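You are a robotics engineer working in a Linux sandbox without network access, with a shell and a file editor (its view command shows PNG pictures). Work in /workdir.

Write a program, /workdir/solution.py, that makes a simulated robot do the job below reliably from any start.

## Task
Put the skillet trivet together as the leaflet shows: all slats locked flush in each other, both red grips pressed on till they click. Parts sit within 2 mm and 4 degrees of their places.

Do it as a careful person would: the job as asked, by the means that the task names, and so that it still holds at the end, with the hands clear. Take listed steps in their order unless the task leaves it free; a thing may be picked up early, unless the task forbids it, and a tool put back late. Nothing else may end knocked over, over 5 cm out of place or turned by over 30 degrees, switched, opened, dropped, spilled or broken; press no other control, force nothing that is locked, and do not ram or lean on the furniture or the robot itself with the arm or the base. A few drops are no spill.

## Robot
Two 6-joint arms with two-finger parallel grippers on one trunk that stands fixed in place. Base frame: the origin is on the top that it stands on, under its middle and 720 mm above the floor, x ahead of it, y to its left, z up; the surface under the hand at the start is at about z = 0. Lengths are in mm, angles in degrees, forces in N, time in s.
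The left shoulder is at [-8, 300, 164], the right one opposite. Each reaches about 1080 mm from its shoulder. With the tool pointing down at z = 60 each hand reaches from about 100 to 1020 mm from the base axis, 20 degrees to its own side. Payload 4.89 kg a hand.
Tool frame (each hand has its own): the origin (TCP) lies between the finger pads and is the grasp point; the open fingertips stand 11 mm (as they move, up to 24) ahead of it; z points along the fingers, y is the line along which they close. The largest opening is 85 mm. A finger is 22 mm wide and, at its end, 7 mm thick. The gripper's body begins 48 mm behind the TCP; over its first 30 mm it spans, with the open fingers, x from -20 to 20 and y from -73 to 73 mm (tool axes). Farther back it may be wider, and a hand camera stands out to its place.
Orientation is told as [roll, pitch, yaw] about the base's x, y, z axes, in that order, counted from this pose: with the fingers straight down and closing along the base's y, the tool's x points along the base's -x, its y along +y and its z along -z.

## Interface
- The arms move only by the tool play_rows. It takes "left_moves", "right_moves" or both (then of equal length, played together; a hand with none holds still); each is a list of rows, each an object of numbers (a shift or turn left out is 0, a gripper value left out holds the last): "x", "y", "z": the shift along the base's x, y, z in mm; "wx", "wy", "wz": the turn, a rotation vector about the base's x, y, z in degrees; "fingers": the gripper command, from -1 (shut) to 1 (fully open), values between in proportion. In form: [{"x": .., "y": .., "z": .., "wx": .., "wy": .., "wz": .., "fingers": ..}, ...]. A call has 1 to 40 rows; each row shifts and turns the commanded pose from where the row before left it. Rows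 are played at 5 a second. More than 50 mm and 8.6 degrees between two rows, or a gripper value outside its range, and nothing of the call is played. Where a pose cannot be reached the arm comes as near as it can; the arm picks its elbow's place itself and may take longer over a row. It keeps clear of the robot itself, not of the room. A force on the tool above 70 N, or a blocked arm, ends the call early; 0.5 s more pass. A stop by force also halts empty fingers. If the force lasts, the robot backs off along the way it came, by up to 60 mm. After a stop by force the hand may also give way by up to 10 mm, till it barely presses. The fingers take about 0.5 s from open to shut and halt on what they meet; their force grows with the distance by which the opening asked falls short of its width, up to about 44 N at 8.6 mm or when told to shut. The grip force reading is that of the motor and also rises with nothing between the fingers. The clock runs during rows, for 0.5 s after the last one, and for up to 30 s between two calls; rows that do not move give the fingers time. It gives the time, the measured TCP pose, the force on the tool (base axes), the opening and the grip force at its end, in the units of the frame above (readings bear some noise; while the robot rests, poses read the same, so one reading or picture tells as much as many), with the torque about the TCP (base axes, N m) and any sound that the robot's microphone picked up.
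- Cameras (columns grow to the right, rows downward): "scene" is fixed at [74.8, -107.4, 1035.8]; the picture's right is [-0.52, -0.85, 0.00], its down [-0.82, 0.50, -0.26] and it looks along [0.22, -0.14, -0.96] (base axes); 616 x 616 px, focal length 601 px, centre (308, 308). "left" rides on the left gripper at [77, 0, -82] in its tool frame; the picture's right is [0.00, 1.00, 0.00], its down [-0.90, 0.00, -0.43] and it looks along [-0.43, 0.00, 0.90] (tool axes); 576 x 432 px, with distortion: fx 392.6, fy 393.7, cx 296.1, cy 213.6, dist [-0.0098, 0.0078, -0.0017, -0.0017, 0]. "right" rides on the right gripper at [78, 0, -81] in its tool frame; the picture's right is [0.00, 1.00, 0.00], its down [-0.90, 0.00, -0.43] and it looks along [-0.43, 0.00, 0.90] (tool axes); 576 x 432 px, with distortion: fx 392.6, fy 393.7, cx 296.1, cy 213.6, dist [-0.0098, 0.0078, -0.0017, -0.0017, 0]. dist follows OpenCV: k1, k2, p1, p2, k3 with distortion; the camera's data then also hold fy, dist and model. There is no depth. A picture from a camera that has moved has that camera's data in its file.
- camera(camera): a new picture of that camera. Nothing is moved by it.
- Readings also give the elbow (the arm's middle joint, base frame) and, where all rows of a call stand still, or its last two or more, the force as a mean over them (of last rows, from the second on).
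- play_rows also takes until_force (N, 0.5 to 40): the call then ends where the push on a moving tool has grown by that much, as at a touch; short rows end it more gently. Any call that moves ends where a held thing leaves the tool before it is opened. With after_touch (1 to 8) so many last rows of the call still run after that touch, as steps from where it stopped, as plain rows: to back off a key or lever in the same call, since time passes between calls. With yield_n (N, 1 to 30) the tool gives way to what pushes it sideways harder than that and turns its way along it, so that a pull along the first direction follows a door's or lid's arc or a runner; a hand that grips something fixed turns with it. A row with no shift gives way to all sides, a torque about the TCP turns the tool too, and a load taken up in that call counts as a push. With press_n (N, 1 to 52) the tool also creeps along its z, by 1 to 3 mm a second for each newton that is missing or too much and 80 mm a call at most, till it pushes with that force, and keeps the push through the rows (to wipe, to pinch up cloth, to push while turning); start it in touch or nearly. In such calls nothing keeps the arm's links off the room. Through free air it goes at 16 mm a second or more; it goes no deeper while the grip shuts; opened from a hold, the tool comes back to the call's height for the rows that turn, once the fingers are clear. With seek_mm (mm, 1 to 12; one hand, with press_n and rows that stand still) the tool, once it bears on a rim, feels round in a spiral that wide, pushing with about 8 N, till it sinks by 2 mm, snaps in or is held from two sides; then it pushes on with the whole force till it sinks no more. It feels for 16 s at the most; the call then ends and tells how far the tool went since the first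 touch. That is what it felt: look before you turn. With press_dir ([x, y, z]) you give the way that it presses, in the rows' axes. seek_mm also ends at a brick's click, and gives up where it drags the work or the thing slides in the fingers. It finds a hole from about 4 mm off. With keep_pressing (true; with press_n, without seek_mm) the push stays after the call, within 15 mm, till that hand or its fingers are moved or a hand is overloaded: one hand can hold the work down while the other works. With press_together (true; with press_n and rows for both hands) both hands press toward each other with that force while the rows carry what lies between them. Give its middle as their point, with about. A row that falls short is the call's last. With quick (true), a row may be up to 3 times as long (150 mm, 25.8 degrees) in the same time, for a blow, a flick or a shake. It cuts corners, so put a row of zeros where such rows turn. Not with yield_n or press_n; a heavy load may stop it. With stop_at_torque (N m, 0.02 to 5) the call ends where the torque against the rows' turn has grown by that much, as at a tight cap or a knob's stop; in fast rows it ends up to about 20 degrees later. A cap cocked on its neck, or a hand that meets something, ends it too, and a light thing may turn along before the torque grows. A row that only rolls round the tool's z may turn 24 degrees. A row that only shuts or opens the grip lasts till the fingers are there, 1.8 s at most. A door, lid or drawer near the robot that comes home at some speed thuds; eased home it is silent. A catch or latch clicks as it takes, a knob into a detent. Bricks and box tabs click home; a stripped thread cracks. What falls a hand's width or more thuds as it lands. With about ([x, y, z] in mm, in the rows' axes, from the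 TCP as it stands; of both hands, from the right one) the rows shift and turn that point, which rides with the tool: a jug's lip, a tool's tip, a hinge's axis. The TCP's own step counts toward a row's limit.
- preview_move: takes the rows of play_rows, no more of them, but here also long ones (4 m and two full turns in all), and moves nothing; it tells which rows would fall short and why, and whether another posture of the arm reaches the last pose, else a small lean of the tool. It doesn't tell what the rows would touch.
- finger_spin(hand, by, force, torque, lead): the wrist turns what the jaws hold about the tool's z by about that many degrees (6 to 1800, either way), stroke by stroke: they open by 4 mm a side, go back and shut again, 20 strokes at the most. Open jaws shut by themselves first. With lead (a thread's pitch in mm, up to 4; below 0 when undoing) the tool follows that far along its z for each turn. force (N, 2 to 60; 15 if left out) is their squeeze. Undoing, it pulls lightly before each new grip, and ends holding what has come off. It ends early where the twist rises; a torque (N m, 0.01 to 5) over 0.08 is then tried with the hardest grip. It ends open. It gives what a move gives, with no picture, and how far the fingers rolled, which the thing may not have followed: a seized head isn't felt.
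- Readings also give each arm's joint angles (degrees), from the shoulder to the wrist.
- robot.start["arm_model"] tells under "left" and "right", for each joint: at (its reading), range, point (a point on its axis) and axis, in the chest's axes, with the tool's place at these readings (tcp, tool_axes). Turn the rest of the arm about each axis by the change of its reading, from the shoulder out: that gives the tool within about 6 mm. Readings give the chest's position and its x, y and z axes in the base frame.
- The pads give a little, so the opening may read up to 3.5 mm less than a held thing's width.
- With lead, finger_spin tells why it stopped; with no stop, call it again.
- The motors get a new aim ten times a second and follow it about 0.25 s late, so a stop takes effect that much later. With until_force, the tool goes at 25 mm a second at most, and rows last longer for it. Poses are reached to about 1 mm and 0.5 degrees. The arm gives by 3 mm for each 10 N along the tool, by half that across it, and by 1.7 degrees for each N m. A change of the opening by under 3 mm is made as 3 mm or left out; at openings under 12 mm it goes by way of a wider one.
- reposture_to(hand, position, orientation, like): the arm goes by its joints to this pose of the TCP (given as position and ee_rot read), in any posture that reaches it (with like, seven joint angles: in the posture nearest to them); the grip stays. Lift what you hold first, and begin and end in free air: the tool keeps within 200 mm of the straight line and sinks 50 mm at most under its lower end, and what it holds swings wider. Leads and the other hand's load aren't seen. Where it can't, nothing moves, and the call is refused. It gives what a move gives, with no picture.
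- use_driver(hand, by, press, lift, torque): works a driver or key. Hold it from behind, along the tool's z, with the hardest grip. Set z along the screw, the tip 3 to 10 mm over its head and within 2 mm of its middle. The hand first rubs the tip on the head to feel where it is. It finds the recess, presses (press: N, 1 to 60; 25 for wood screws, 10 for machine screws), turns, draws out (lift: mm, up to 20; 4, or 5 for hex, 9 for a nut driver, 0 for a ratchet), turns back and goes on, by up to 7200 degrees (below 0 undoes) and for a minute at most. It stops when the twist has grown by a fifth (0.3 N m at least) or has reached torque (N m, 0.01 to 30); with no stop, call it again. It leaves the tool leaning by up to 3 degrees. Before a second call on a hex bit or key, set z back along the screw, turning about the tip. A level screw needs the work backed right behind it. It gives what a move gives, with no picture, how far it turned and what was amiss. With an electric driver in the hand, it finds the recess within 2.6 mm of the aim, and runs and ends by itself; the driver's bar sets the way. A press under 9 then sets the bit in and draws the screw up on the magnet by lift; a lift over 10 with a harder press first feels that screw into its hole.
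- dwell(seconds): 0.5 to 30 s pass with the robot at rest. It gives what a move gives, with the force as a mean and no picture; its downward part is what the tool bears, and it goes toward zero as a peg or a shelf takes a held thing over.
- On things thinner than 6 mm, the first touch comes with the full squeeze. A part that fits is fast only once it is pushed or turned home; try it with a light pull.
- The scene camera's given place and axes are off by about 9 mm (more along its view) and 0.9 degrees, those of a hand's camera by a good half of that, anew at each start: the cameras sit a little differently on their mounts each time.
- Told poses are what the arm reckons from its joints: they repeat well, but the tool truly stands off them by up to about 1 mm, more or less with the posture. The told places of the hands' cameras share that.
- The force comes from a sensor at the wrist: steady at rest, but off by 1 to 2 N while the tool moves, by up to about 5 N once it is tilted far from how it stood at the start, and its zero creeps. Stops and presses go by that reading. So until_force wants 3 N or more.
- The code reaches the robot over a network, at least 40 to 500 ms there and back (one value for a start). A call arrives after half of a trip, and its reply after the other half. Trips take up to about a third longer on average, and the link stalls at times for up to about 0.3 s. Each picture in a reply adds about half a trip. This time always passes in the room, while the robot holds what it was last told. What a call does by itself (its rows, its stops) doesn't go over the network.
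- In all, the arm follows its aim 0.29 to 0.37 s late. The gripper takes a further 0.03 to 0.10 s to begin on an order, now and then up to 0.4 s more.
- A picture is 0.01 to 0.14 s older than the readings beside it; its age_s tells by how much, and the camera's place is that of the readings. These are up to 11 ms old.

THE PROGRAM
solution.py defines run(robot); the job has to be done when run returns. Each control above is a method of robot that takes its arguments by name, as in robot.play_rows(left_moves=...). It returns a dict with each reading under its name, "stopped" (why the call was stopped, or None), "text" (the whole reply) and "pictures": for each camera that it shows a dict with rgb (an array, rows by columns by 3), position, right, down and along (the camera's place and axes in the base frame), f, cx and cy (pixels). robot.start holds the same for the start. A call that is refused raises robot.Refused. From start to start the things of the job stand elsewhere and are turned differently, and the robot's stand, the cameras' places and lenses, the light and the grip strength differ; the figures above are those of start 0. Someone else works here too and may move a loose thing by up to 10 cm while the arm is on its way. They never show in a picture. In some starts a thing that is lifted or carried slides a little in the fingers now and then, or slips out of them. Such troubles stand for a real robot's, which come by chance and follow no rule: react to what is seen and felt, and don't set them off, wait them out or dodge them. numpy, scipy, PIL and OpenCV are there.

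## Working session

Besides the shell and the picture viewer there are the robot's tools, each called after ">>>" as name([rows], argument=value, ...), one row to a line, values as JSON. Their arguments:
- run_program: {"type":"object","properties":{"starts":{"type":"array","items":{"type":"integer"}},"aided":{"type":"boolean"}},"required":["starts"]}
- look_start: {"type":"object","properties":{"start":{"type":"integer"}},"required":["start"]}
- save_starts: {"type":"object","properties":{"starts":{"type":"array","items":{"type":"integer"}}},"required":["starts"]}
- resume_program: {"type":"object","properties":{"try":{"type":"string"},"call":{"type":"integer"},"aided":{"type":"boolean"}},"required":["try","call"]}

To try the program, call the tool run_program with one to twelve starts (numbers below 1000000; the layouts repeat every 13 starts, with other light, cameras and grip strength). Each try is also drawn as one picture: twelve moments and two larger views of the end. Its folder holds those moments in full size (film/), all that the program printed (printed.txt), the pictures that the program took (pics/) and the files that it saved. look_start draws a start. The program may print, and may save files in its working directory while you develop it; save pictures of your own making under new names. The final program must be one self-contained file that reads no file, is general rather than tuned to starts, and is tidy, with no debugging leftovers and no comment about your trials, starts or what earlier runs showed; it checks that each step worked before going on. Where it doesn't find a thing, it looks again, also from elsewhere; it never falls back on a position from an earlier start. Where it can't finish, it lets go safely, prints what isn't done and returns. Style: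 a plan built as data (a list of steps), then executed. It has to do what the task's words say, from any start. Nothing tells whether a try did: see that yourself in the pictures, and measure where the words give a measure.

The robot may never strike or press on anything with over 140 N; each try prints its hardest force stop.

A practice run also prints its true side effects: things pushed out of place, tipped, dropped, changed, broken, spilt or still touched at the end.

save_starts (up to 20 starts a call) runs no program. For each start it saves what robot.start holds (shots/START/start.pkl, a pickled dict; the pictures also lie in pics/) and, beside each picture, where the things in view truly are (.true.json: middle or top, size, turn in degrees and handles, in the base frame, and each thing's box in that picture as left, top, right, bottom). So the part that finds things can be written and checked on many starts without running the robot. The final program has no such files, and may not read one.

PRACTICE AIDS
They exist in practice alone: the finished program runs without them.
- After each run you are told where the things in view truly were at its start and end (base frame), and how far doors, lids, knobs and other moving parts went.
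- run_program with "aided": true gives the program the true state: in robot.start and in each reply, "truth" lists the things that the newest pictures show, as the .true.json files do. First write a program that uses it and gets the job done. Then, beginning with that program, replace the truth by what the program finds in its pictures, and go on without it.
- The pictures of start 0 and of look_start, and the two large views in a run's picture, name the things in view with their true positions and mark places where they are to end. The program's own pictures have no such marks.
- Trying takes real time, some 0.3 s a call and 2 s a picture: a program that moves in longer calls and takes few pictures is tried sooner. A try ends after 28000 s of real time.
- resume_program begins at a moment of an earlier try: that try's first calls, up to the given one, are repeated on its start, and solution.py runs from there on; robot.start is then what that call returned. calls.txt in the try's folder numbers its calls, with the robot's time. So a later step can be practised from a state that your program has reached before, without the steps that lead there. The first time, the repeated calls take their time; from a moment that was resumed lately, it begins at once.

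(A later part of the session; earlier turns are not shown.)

```bash
cd /workdir/dev/src && cat 80_scene.py 82_survey.py
```

```text
# ---------------------------------------------------------------- what the pictures have shown

RESTING = (0.6, 0.5, 0.3)       # spread of z, roll and pitch of a thing that lies flat, seen by a known camera


def levelled(thing):
    """The thing's pose as it lies flat on the table."""
    return level_pose(*thing.middle[:2], thing.half[2], heading(thing.pose))


@dataclass
class Hint:
    """What may be a part, and is worth a better look."""
    seen: np.ndarray
    guessed: np.ndarray
    weight: float = 1.0


class Scene:
    """The plate and the loose parts, kept up to date picture by picture."""

    def __init__(self, arms, room):
        self.arms, self.room = arms, room
        self.tracker = Tracker()
        self.plate = Thing(PLATE, shift(z=PLATE_TOP / 2))
        self.parts = []
        self.tints = dict.fromkeys(HANDS)
        self.hints = []             # of the newest picture

    @property
    def plate_known(self):
        return self.plate in self.tracker.cells

    @property
    def things(self):
        return [self.plate] * self.plate_known + self.parts

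    def loose(self, kind):
        return [part for part in self.parts if part.kind == kind]

    def add(self, part, spread=ANYWHERE):
        self.parts.append(part)
        self.tracker.put(part, spread)

    def remove(self, thing):
        self.tracker.drop(thing)
        self.parts = [part for part in self.parts if part is not thing]

    def shoot(self, arm, tool=None):
        """Takes a picture; given a tool pose, only imagines one from there."""
        other = self.arms[1 - self.arms.index(arm)]
        return Shot(arm, other, arm.picture() if tool is None else arm.readings["pictures"][arm.hand], tool)

    def view(self, shot):
        margin = 4 + int(4 * self.tracker.mount_spread(shot.hand)[:2].max())
        return View(shot, self.tracker.correction(shot.hand), margin)

    def develop(self, shot):
        view = self.view(shot)
        view.develop(self.tints[shot.hand])
        self.tints[shot.hand] = view.table_tint
        self.tracker.new_view()
        return view

    def seen(self, view, thing):
        """The thing's pose as this view has it."""
        return self.tracker.predict(view, thing)[0].pose

    def follow(self, view, thing, extra=()):
        """Looks for the thing where it should be, and forgets it if the table shows there instead."""
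        expected, spread = self.tracker.predict(view, thing)
        others = [other for other in [*self.things, *extra] if other is not thing]
        result = fit(view, expected, spread + (0.5, 0.5, 0.2, 0.1, 0.1, 0.3), others,
                     reach=np.minimum(2.5 * spread[[0, 1, 2, 5]] + (3, 3, 0.5, 1.5), (30, 30, 20, 12)))
        if result.good and (thing.kind == PLATE or colour_of(view, result.thing) == thing.kind.colour):
            self.tracker.update(view, thing, result)
            return result
        top = expected.top()
        top = top[view.shows(top)]
        if len(top) > 4 and sample(view.table, view.project(top)).mean() > (0.1 if thing.kind == PLATE else 0.3):
            self.remove(thing)
        return None

    def watch_plate(self, view, extra=()):
        """Measures the plate, wherever in the view it lies."""
        result = self.follow(view, self.plate, extra) if self.plate_known else None
        if result is None and (not self.plate_known or view.shows(self.plate.top()).mean() > 0.3):
            doubt = self.tracker.mount_spread(view.hand)
            spread = np.add(RESTING, (doubt[:3].max(), doubt[3:].max(), doubt[3:].max()))
            result = find_plate(view, self.plate, [*self.parts, *extra], spread)
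            if result is not None:
                self.plate.pose = levelled(result.thing)
                self.tracker.put(self.plate)
                self.tracker.update(view, self.plate, result)
        return result

    def watch_parts(self, view, extra=()):
        """Measures the known parts and takes new ones in; returns the fits of those that the view shows."""
        fits = {part: self.follow(view, part, extra) for part in list(self.parts) if view.shows(part.top()).any()}
        fits = {part: result for part, result in fits.items() if result is not None}
        self.hints = []
        for streak in find_streaks(view, 16.0, [self.plate] * self.plate_known + [*fits, *extra]):
            if not on_table(view, streak):
                continue
            squarely = unit(view.eye - streak.points())[:, 2].min() > 0.76
            result = identify(view, streak, [*fits, *extra], RESTING) if squarely else None
            if result is None:
                self.hints.append(Hint(streak.points(), streak.guessed_whole(view)))
            elif not any(part.overlaps(result.thing) for part in fits):
                part = result.thing.at(levelled(result.thing))
                for stale in [other for other in self.parts if other.overlaps(part)]:
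                    self.remove(stale)
                self.add(part)
                self.tracker.update(view, part, result)
                fits[part] = result
        return fits

    def watch(self, view, extra=()):
        """The fits of all things that the view shows."""
        result = self.watch_plate(view, extra)
        return {**({self.plate: result} if result else {}), **self.watch_parts(view, extra)}
# ---------------------------------------------------------------- looking round

WORK_RADIUS = 470.0     # the kit is laid out within this of its plate


class Survey:
    """Chooses where to look from, and looks."""

    def __init__(self, arms, planner, scene):
        self.arms, self.planner, self.scene, self.room = arms, planner, scene, scene.room
        self.random = np.random.default_rng(1)
        self.shots = []

    def viewpoints(self, arm, aims, heights):
        """Free tool poses whose camera points at the aims, each at some turn, lean and height."""
        count = len(aims)
        angles = np.c_[np.zeros(count), self.random.choice([0, 0, 12, 24], count), self.random.uniform(-180, 180, count)]
        tools = tool_poses(np.c_[np.zeros((count, 2)), self.random.choice(heights, count)], angles)
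        cameras = tools @ arm.mount
        sight = cameras[:, :3, 2] + 0.15 * cameras[:, :3, 1]
        hits = cameras[:, :3, 3] - sight * (cameras[:, 2, 3] / sight[:, 2])[:, None]
        tools[:, :2, 3] = aims[:, :2] - hits[:, :2]
        return tools[self.planner.clearance(arm, tools, arm.gap, arm.load) > 0]

    @staticmethod
    def quality(view, points):
        """How well a view shows each of the points, from 0 to 1."""
        return view.shows(points) * np.clip((unit(view.eye - points)[:, 2] - 0.72) / 0.12, 0, 1)

    def go_and_shoot(self, arms, aims, heights, worth):
        """Takes a picture from the viewpoint whose view has the most worth for the effort, if any is in reach."""
        choices = []
        for arm in arms:
            tools = self.viewpoints(arm, aims, heights)[:120]
            for tool, rows in zip(tools, effort(arm, arm.tool, tools)[0] if len(tools) else []):
                choices.append((worth(self.scene.view(self.scene.shoot(arm, tool))) / (1 + rows / 70), arm, tool))
        for _, arm, tool in sorted(choices, key=lambda choice: -choice[0])[:40:2]:
            if self.planner.travel(arm, tool):
                self.shots.append(self.scene.shoot(arm))
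                return self.shots[-1]
        return None

    def scatter(self, points, spread, weights=None, count=400):
        picks = self.random.choice(len(points), count, p=None if weights is None else weights / weights.sum())
        return points[picks] + self.random.normal(0, spread, (count, 3)) * (1, 1, 0)

    def open_hints(self, hints):
        """The earlier hints and the newest picture's, each once, without those that a known part explains."""
        hints = list(hints)
        for hint in self.scene.hints:
            same = next((k for k, old in enumerate(hints) if np.median(cdist(hint.seen, old.guessed).min(1)) < 16), None)
            if same is None:
                hints.append(hint)
            elif np.ptp(hint.seen, axis=0).sum() > np.ptp(hints[same].seen, axis=0).sum():
                hints[same] = replace(hint, weight=hints[same].weight)
        return [hint for hint in hints if all(np.median(part.distance(hint.seen)) > 10 for part in self.scene.parts)]

    def explore(self, centre, reach, take, done, looks):
        """Goes through the kept shots, then looks where hints lie or nothing was seen yet round centre, till done."""
        points = self.room.ground[::3, ::3].reshape(-1, 3)
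        points = points[(norm(points - centre * (1, 1, 0)) < 1.5 * reach) & (points[:, 0] > -80)]
        wanted = np.exp(-(norm(points - centre * (1, 1, 0)) / reach) ** 4)
        hints = []

        def worth(view):
            return wanted @ self.quality(view, points) + sum(
                100 * hint.weight * self.quality(view, hint.guessed).mean() ** 4 for hint in hints)

        def note(view, fading):
            wanted[:] *= 1 - 0.9 * self.quality(view, points)
            hints[:] = self.open_hints(hints)
            for hint in hints:
                hint.weight *= 1 - 0.8 * self.quality(view, hint.guessed).mean() ** fading

        for shot in list(self.shots):
            note(take(shot), 8)
        for _ in range(looks):
            if done():
                break
            aims = [self.scatter(points, 50, wanted + 1e-3, 250)]
            aims += [self.scatter(hint.guessed[5:7], 70, count=int(60 * hint.weight) + 1) for hint in hints]
            aims = self.random.permutation(np.concatenate(aims))
            shot = self.go_and_shoot(self.arms, aims, (SAFE_HEIGHT, SAFE_HEIGHT, 260), worth)
            if shot is not None:
                note(take(shot), 1)
        return done()

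    def take_plate(self, shot):
        view = self.scene.develop(shot)
        self.room.see_table(view)
        self.scene.hints = []
        self.scene.watch_plate(view)
        return view

    def take_all(self, shot):
        view = self.scene.develop(shot)
        self.room.see_table(view)
        self.room.carve(view, [thing for thing, result in self.scene.watch(view).items() if result.support > 0.85])
        return view

    def find_plate(self):
        """Lifts both hands over all that stands on the table, and looks for the plate."""
        for arm in self.arms:
            arm.rise(SAFE_HEIGHT)
        self.shots = [self.scene.shoot(arm) for arm in self.arms]
        between = np.mean([arm.tool[:3, 3] for arm in self.arms], axis=0) * (0.65, 1, 0)
        if not self.explore(between, 330, self.take_plate, lambda: self.scene.plate_known, 14):
            raise Trouble("the plate is nowhere to be seen")

    def calibrate(self, arm):
        """Looks at the plate from all round, till it is known how the camera sits on the hand."""
        headings = []

        def worth(view):
            rim = self.scene.plate.edges(view.eye).points
            novelty = min([abs(wrapped(heading(view.tool) - earlier)) for earlier in headings] + [120])
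            return (view.shows(rim).mean() + self.quality(view, rim).mean()) ** 2 * (15 + novelty)

        for _ in range(7):
            aims = self.scatter(self.scene.plate.middle[None], 45)
            shot = self.go_and_shoot([arm], aims, (SAFE_HEIGHT, 250, 190), worth)
            if shot is None:
                continue
            view = self.scene.develop(shot)
            self.room.see_table(view)
            if self.scene.watch_plate(view):
                headings.append(heading(view.tool))
            if len(headings) >= 3 and self.scene.tracker.mount_spread(arm.hand)[:3].max() < 1.5:
                return
        raise Trouble(f"the {arm.hand} camera doesn't show the plate well enough")

    def look_aside(self, arm):
        """Looks at the table on the arm's own side, to learn how much room the walls leave it."""
        points = self.room.ground[::3, ::3].reshape(-1, 3)
        points = points[(norm(points - arm.shoulder) < 620) & (points[:, 0] > -60)]
        for _ in range(2):
            points = points[self.room.inside(points) < -20]
            shot = len(points) > 30 and self.go_and_shoot(
                [arm], self.scatter(points, 250, count=1500), (SAFE_HEIGHT,),
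                lambda view: self.room.in_sight(view, view.clear, points).sum())
            if not shot:
                break
            view = self.scene.develop(shot)
            self.room.see_table(view)
            points = points[~self.room.in_sight(view, view.clear, points)]

    def look_past_plate(self):
        """Looks back at the plate from far beyond it, to learn how much room the things behind it leave."""
        target = self.scene.plate.middle + (330, 0, 0)
        behind = target + np.array([(x, y, 0) for x in (-190, -150) for y in range(-200, 201, 50)])
        self.go_and_shoot(self.arms, self.scatter(behind.mean(0)[None], 50), (SAFE_HEIGHT,),
                          lambda view: view.shows(behind).mean() * np.exp(-(norm((view.eye - target)[:2]) / 130) ** 2))

    def lacking(self, slots):
        return [kind for kind in PART_KINDS if len(self.scene.loose(kind)) < sum(slot.kind == kind for slot in slots)]

    def find_parts(self):
        self.explore(self.scene.plate.middle, WORK_RADIUS, self.take_all, lambda: not self.lacking(SLOTS), 16)

    def search(self, last_place, found):
        """Looks for a lost thing, first near its last place and then all round the plate."""
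        self.shots = []
        return any(self.explore(centre, reach, self.take_all, found, looks)
                   for centre, reach, looks in ((last_place, 170, 4), (self.scene.plate.middle, WORK_RADIUS, 14)))

    def look_round(self, centre):
        """Looks through the space round centre that isn't yet known to be free."""
        for _ in range(2):
            near = norm(self.room.ground - centre * (1, 1, 0)) < 230
            unknown = self.room.voxels[near][::3, 4::4][(self.room.voxels[near][..., 2] < self.room.height[near, None])[::3, 4::4]]
            shot = len(unknown) and self.go_and_shoot(
                self.arms, self.scatter(centre[None], 130), (SAFE_HEIGHT,), lambda view: self.would_free(view, unknown))
            if shot:
                self.take_all(shot)

    def would_free(self, view, points):
        """How many of the points the view would show before what may be the table."""
        behind = view.eye + (points - view.eye) * (view.eye[2] / (view.eye[2] - points[:, 2:]))
        return (self.room.in_sight(view, view.clear, points) & (self.room.inside(behind) > 0)).sum()

    def inspect(self, arms, points, heights):
        """A view that shows the points well."""
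        shot = self.go_and_shoot(arms, self.scatter(points.mean(0)[None], 35, count=200), heights,
                                 lambda view: (view.shows(points).mean() + self.quality(view, points).mean()) ** 3)
        if shot is None:
            raise Trouble("no viewpoint can be reached")
        return self.scene.develop(shot)
```

```bash
cd /workdir/dev/src && cat 85_handling.py 90_job.py 99_run.py
```

```text
# ---------------------------------------------------------------- choosing an arm and a hold

CARRY_HEIGHT = CLUTTER + 8.0        # of a carried part's underside
FITTING_DEPTH = {"pale": 13.0, "dark": 7.5, "red": 12.0}    # how far down a part the fingers may go to seat it
FLIPS = np.array([np.eye(4), turn("z", 180)])


def hold_on(part, offset, lean, depth, gap):
    """The tool's pose in the part's frame, with the lowest corner of the fingertips that far under its top."""
    pose, tip = turn("y", lean) @ FINGERS_DOWN, finger_reach(gap)
    lowest = place(pose, np.array([[-11, 0, tip], [11, 0, tip]]))[:, 2].min()
    return shift(offset - place(pose, (tip - 4) * UP)[0], 0, part.half[2] - depth - lowest) @ pose


def lowest_tip(tool, gap):
    return place(tool, finger_boxes(gap)[0])[:, 2].min()


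def lifted(tools, part):
    """The tool poses that carry the part, given those that hold it where it is."""
    return shift(z=CARRY_HEIGHT - part.corners()[:, 2].min()) @ tools


def tipped(part, degrees):
    """The pose, in its own frame, of the part tipped over one of its lower edges."""
    angle = np.radians(abs(degrees))
    return shift(z=part.half[2] * (np.cos(angle) - 1) + part.half[1] * np.sin(angle)) @ turn("x", degrees)


@dataclass
class Handling:
    """One way to take a part and to put it somewhere."""
    cost: float
    arm: Arm
    part: Thing
    grasp: np.ndarray       # the tool's pose in the part's frame
    tip: np.ndarray         # how the shutting fingers tip the part, where they have to come aslant
    opening: int
    target: Thing

    def take(self, pose):
        """The tool pose that takes the part, if that lies at pose."""
        return pose @ self.tip @ self.grasp


class Chooser:
    """Weighs the ways in which the arms could move a part."""

    def __init__(self, arms, planner, scene):
        self.arms, self.planner, self.scene = arms, planner, scene
        self.random = np.random.default_rng(2)

    @staticmethod
    def holds(arm, part, fitting):
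        """Holds, with the angles by which they tip the part, and their costs.

        For fitting, the camera has to show the part's end.
        """
        half = part.half[0]
        if fitting:
            offsets = [x for x in np.arange(-2, 3) * (20 if part.kind == GRIP else PITCH) if abs(x) < half - 5]
            choices = product(offsets, (0, 10, -10, 20, -20), [0])
        else:
            choices = product(np.linspace(14 - half, half - 14, 7), (0, 15, -15, 30, -30, 42, -42), (0, 22, -22))
        offsets, leans, tips = np.array(list(choices)).T
        depths = np.where(tips, 12, FITTING_DEPTH[part.kind.colour] if fitting else 2 * part.half[2] - 4.5)
        holds = np.array([hold_on(part, *choice, 2 * part.half[1]) for choice in zip(offsets, leans, depths)])
        end = np.array([-half, 0, part.half[2]])
        cameras = holds @ arm.mount
        sight = place_each(inverse(cameras), end[None])[:, 0]
        costs = (0.3 * np.abs(leans) + 0.6 * np.abs(tips) + 0.04 * np.abs(offsets)
                 + 0.08 * np.abs(cameras[:, 0, 3] - end[0]) + 15 * (offsets + half < 45))
        keep = (np.abs(sight[:, 1]) < 0.49 * sight[:, 2]) & (offsets + half > 30) | (not fitting)
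        return holds[keep], tips[keep], costs[keep]

    def tightness(self, arm, tools, part, gap):
        """What it costs to be near the limits at these poses and over them."""
        margin = np.min([self.planner.clearance(arm, poses, gap, dip_under=part.corners()[:, 2].max())
                         for poses in (tools, lifted(tools, part))], axis=0)
        return np.where(margin > 0, 0.4 * np.maximum(18 - margin, 0), np.inf)

    def finger_room(self, tools, part, gap):
        """The gap between the open fingers and the parts beside the one to be taken."""
        corners = np.concatenate(finger_boxes(gap)[:4])
        points = place_each(tools, np.r_[corners, corners * (0, 1, 1)])
        others = [block for thing in self.scene.things if thing is not part for block in thing.blocks()]
        return np.min([np.full(len(tools), 10.0)] + [other.distance(points).min(1) for other in others
                                                    if norm(other.middle - part.middle) < 260], axis=0)

    def takes(self, part, fitting):
        """All ways to take the part, the best first."""
        ways = []
        width = round(2 * part.half[1])
        for arm in self.arms:
            holds, tips, costs = self.holds(arm, part, fitting)
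            grasps = (FLIPS[:, None] @ holds).reshape(-1, 4, 4)
            tips = np.tile([tipped(part, degrees) for degrees in tips], (2, 1, 1))
            tools = part.pose @ tips @ grasps
            wide, narrow = (self.finger_room(tools, part, width + play) for play in (14, 9))
            tight = (wide < 3) & (tips[:, 2, 2] > 0.99)
            room = np.where(tight, narrow, wide)
            costs = (np.tile(costs, 2) + self.tightness(arm, tools, part, width + 14) + 4 * tight
                     + 0.1 * effort(arm, arm.tool, tools)[0] + np.where(room > 0.5, 3 * np.maximum(4 - room, 0), np.inf))
            ways += [Handling(costs[k], arm, part, grasps[k], tips[k], width + (9 if tight[k] else 14), part)
                     for k in np.flatnonzero(np.isfinite(costs))]
        return sorted(ways, key=lambda way: way.cost)

    def onward(self, takes, target):
        """Those of the takes with which the part can be put at target, the best first."""
        ways = []
        for arm in self.arms:
            own = [way for way in takes if way.arm is arm]
            if not own:
                continue
            starts = np.array([way.take(way.part.pose) for way in own])
            puts = target.pose @ FLIPS[:, None] @ np.array([way.grasp for way in own])
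            costs = np.min([self.tightness(arm, tools, target, own[0].opening)
                            + 0.15 * np.diag(effort(arm, starts, tools)) for tools in puts], axis=0)
            ways += [replace(way, cost=way.cost + cost, target=target) for way, cost in zip(own, costs) if cost < np.inf]
        return sorted(ways, key=lambda way: way.cost)

    def fittings(self, part, target):
        return self.onward(self.takes(part, fitting=True), target)

    @staticmethod
    def varied(ways, count):
        """The best few ways for each arm and part, each with another hold."""
        groups = {}
        for way in ways:
            group = groups.setdefault((way.arm, way.part), [])
            if len(group) < count and not any(np.allclose(way.take(np.eye(4)), other.take(np.eye(4))) for other in group):
                group.append(way)
        return sorted(sum(groups.values(), []), key=lambda way: way.cost)

    def puts(self, arm, target):
        """The tool poses that would put the held part at target, the best first."""
        tools = target.pose @ FLIPS @ inverse(arm.load.pose)
        costs = self.tightness(arm, tools, target, arm.gap + 14) + 0.15 * effort(arm, arm.tool, tools)[0]
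        return [tools[k] for k in costs.argsort() if np.isfinite(costs[k])]

    def free_spots(self, part, near):
        """The part at places on the bare table that leave room for the fingers, the nearest first."""
        middles = self.scene.plate.middle[:2] + self.random.uniform(-WORK_RADIUS, WORK_RADIUS, (2500, 2))
        patch = np.array(list(product(np.linspace(-12 - part.half[0], part.half[0] + 12, 17), (-28, -14, 0, 14, 28), [0])))
        for x, y in middles[norm(middles - near[:2]).argsort()]:
            spot = part.at(level_pose(x, y, part.half[2], self.random.uniform(-180, 180)))
            points = place(spot.pose, patch)
            if self.scene.room.bare(points) and all(
                    thing.distance(points).min() > 6 for thing in self.scene.things if thing is not part):
                yield spot

    def staging(self, part, target):
        """Ways to move the part to a spot from which it can be fitted at target, the best first."""
        takes = self.takes(part, fitting=False)
        takes = [way for arm in self.arms for way in [way for way in takes if way.arm is arm][:12]]
        ways, spots = [], 0
        for spot in islice(self.free_spots(part, (part.middle + 2 * target.middle) / 3), 150 * bool(takes)):
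            there = self.onward(takes, spot)
            then = there and self.fittings(spot, target)
            if then:
                ways += [replace(way, cost=way.cost + 2 * then[0].cost - 0.5 * min(len(then), 10)) for way in there]
                spots += 1
            if spots == 10:
                break
        return sorted(ways, key=lambda way: way.cost)
# ---------------------------------------------------------------- doing the steps

GRIPPED = np.array([1.5, 1.0, 0.3, 0.3, 0.3, 0.3])      # spread of a part's pose in the fingers
SLID = np.array([8.0, 1.0, 3.0, 0.3, 4.0, 0.3])         # the same after it has slid
NUDGE = (1.5, 1.5, 0.7)                                 # by how much fitting a part may shift the plate


class Job:
    """The robot's skills for this job. Each raises Trouble where it didn't work, and can then be begun again."""

    def __init__(self, robot):
        readings = dict(robot.start)
        self.arms = [Arm(robot, hand, readings) for hand in HANDS]
        room = Room(self.arms)
        self.planner, self.scene = Planner(self.arms, room), Scene(self.arms, room)
        self.survey = Survey(self.arms, self.planner, self.scene)
        self.chooser = Chooser(self.arms, self.planner, self.scene)
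        self.plate = self.scene.plate
        self.last_place = None      # of the part that was handled last

    def look(self, arm):
        view = self.scene.develop(self.scene.shoot(arm))
        return view, self.scene.watch(view, arm.held(view.tool))

    def need_plate(self):
        if not self.scene.plate_known and not self.survey.search(self.plate.middle, lambda: self.scene.plate_known):
            raise Trouble("the plate is nowhere to be seen")

    def pick(self, ways):
        """Takes a part up in the first of these ways that has a free route, and returns that way or None."""
        for way in self.chooser.varied(ways, 4):
            way.arm.grip(way.opening)
            take = way.take(way.part.pose)
            if self.planner.travel(way.arm, lifted(take, way.part), then=[take]):
                break
        else:
            return None
        arm, part = way.arm, way.part
        self.last_place = part.middle
        view, fits = self.look(arm)
        if part not in fits:
            self.scene.remove(part)
            raise Trouble(f"the {part.kind.name} isn't where it lay")
        part = part.at(levelled(part.at(self.scene.seen(view, part))))
        take = way.take(part.pose)
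        arm.settle(lifted(take, part))
        self.scene.remove(way.part)
        if arm.lower(take[2, 3], force=8, step=5):
            raise Trouble(f"the fingers met something beside the {part.kind.name}")
        arm.grip(0)
        if abs(arm.gap - 2 * part.half[1]) > 2.5:
            raise Trouble(f"the fingers didn't get hold of the {part.kind.name}")
        off = (inverse(take) @ arm.tool)[:3, 3] * (1, 0, 1)
        arm.load = part.at(shift(*-off) @ inverse(way.grasp))
        arm.rise(lifted(take, part)[2, 3])
        return way

    def carry(self, arm, target):
        """Brings the held part over target, and tells whether that could be done."""
        return any(self.planner.travel(arm, lifted(put, target), then=[put]) for put in self.chooser.puts(arm, target))

    def put_at(self, arm, pose):
        """The tool pose, near the present one, that would put the held part at pose."""
        tools = pose @ FLIPS @ inverse(arm.load.pose)
        return max(tools, key=lambda tool: tool[:3, 1] @ arm.tool[:3, 1])

    def release(self, arm, play):
        part, = arm.held(arm.tool)
        arm.load = None
        arm.grip(2 * part.half[1] + play)
        arm.rise(arm.tool[2, 3] + CARRY_HEIGHT + 2 - lowest_tip(arm.tool, arm.gap))
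        return part

    def set_down(self, arm, spots):
        """Puts the held part on the first of these free spots that the arm can get to."""
        spot = next((spot for spot in spots if self.carry(arm, spot)), None)
        if spot is None:
            raise Trouble("there is no free spot to put the part down")
        arm.lower(self.put_at(arm, spot.pose)[2, 3] - 1.5, force=6)
        part = self.release(arm, 14)
        self.last_place = part.middle
        self.scene.add(part.at(levelled(part)), (3, 3, 2))

    def stage(self, part, target):
        """Moves the part to a spot from which it can be fitted at target, and tells whether there was a way."""
        ways = self.chooser.staging(part, target)
        way = self.pick(ways)
        if way is not None:
            self.set_down(way.arm, dict.fromkeys(other.target for other in [way] + ways))
        return way is not None

    def fetch(self, slot):
        """Gets a part for the slot into a hand that can fit it, by way of a free spot if need be."""
        for _ in range(3):
            if not self.scene.loose(slot.kind) and not self.survey.search(
                    self.plate.middle if self.last_place is None else self.last_place,
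                    lambda: self.scene.loose(slot.kind)):
                raise Trouble(f"no {slot.kind.name} is to be seen")
            target, parts = self.plate.seated(slot), self.scene.loose(slot.kind)
            way = self.pick(sorted((way for part in parts for way in self.chooser.fittings(part, target)),
                                   key=lambda way: way.cost))
            if way is not None:
                return way.arm
            if not any(self.stage(part, target) for part in parts):
                self.survey.look_round(parts[0].middle)
        raise Trouble(f"no arm can bring a {slot.kind.name} to its place")

    def measure_load(self, arm, view):
        """Finds out from the view whether and how the part has slid in the fingers."""
        held, = arm.held(view.tool)
        still, slid = fit(view, held, GRIPPED, reach=(3, 2, 0.5, 0.5)), fit(view, held, SLID, reach=(22, 2, 5, 0.5))
        result = still if still.ends_found and still.support > slid.support - 0.15 else slid
        if not result.ends_found or result.support < 0.5:
            raise Trouble(f"the {held.kind.name} doesn't sit well in the fingers")
        arm.load = held.at(inverse(view.tool) @ result.thing.pose)

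    def aim(self, arm, slot):
        """Lines the held part up over its slot by sight, and returns the tool pose that seats it."""
        for _ in range(4):
            view = self.scene.develop(self.scene.shoot(arm))
            self.measure_load(arm, view)
            if self.scene.watch_plate(view, arm.held(view.tool)) is None:
                if arm.tool[2, 3] > 120:
                    self.scene.remove(self.plate)
                if not self.scene.plate_known:
                    raise Trouble("the plate isn't where it lay")
                if not self.planner.travel(arm, shift(z=70) @ arm.tool):
                    raise Trouble("the plate can't be seen from over its slot")
                continue
            target = Thing(slot.kind, self.scene.seen(view, self.plate) @ slot_pose(slot))
            put = self.put_at(arm, target.pose)
            error = pose_twist(inverse(lifted(put, target)) @ arm.tool)
            if norm((lifted(put, target) - arm.tool)[:2, 3]) < 5 and norm(error[3:]) < 3:
                arm.settle(lifted(put, target))
                return put
            if not self.carry(arm, target):
                raise Trouble("the slot is out of this arm's reach")
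        raise Trouble(f"the {slot.kind.name} doesn't line up with its slot")

    def insert(self, arm, slot):
        """Lowers the held part into its slot as far as the fingers can follow, and lets go."""
        put = self.aim(arm, slot)
        depth = put[2, 3] + (max(CLUTTER + 1 - lowest_tip(put, arm.gap), 0) if slot.kind.colour == "dark" else -1.5)
        arm.snapped = False
        arm.lower(depth, force=12)
        self.scene.tracker.put(self.plate, NUDGE)
        if arm.tool[2, 3] - depth > (6.5 if slot.kind == GRIP else 5.0):
            raise Trouble(f"the {slot.kind.name} didn't go into its slot")
        self.release(arm, 10)
        self.plate.filled.append(slot)

    def press(self, arm, slot):
        """Presses a part home with shut fingers, and tells by how much it still stands proud."""
        part = self.plate.seated(slot)
        arm.grip(0)
        along = place(inverse(part.pose), arm.tool[:3, 3] + finger_reach(0) * arm.tool[:3, 2])[0]
        spots = np.array([shift(*(-share * along * part.pose[:3, 0])) @ arm.tool for share in (1, 0.5, 0)])
        spots[:, 2, 3] += part.corners()[:, 2].max() - lowest_tip(arm.tool, 0)
        free = self.planner.clearance(arm, spots, 0, dip_under=CLUTTER) > -3
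        spot = spots[np.append(free[:-1], True).argmax()]
        arm.move(shift(z=CARRY_HEIGHT + 2 - part.corners()[:, 2].max()) @ spot)
        for force in (20, 40) if slot.kind == GRIP else (15,):
            arm.lower(spot[2, 3] - 20, force, step=2)
            if arm.snapped:
                break
        proud = arm.tool[2, 3] - spot[2, 3]
        arm.rise(arm.tool[2, 3] + 14)
        self.scene.tracker.put(self.plate, NUDGE)
        return proud

    def check(self, arm, slot):
        """Whether a picture shows the part in its slot."""
        points = np.r_[self.plate.seated(slot).top(), place(self.plate.pose, rim_edges().points[::6])]
        view = self.survey.inspect([arm], points, (180, 230))
        fits = self.scene.watch(view)
        part = Thing(slot.kind, self.scene.seen(view, self.plate) @ slot_pose(slot))
        result = fit(view, part, (1.5, 1.0, 0.4, 0.3, 0.3, 0.7))
        return result, pose_twist(inverse(part.pose) @ result.thing.pose)

    def seat(self, slot):
        """Gets a part into the slot and makes sure that it is home."""
        self.need_plate()
        arm = next((arm for arm in self.arms if arm.load is not None), None) or self.fetch(slot)
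        if not self.carry(arm, self.plate.seated(slot)):
            self.set_down(arm, islice(self.chooser.free_spots(arm.load, arm.tool[:3, 3]), 40))
            raise Trouble("the slot is out of this arm's reach")
        self.insert(arm, slot)
        self.press(arm, slot)
        self.check(arm, slot)

    def recover(self):
        """Gets both hands up out of any contact, and notes a part that is no longer held."""
        for arm in self.arms:
            if arm.load is not None and arm.gap < 2 * arm.load.half[1] - 4:
                self.last_place, arm.load = arm.tool[:3, 3], None
            if arm.load is None and arm.gap > 3 and lowest_tip(arm.tool, arm.gap) < CLUTTER:
                arm.grip(arm.gap + 6)
            lowest = min([lowest_tip(arm.tool, arm.gap)] + [part.corners()[:, 2].min() for part in arm.held(arm.tool)])
            arm.rise(arm.tool[2, 3] + CARRY_HEIGHT + 1 - lowest)
# ---------------------------------------------------------------- the plan

@dataclass
class Step:
    name: str
    action: object
    arguments: tuple = ()
    tries: int = 3


def make_plan(job):
    return [Step("find the plate", job.survey.find_plate),
            *(Step(f"look at the room on the {arm.hand}", job.survey.look_aside, (arm,)) for arm in job.arms),
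            *(Step(f"calibrate the {arm.hand} camera", job.survey.calibrate, (arm,)) for arm in job.arms),
            Step("look behind the plate", job.survey.look_past_plate),
            Step("find the parts", job.survey.find_parts),
            *(Step(f"seat part {number}, a {slot.kind.name}", job.seat, (slot,), 5)
              for number, slot in enumerate(SLOTS, 1))]


def attempt(job, step, refused):
    """Does the step, beginning again after any trouble, and tells whether it worked."""
    for tried in range(step.tries):
        try:
            if tried:
                job.recover()
            step.action(*step.arguments)
            return True
        except (Trouble, refused) as trouble:
            print(f"{step.name}: {trouble}")
    return False


def run(robot):
    job = Job(robot)
    plan = make_plan(job)
    for done, step in enumerate(plan):
        if not attempt(job, step, robot.Refused):
            print("Not done:", "; ".join(left.name for left in plan[done:]))
            return
    print("The trivet is put together.")
```

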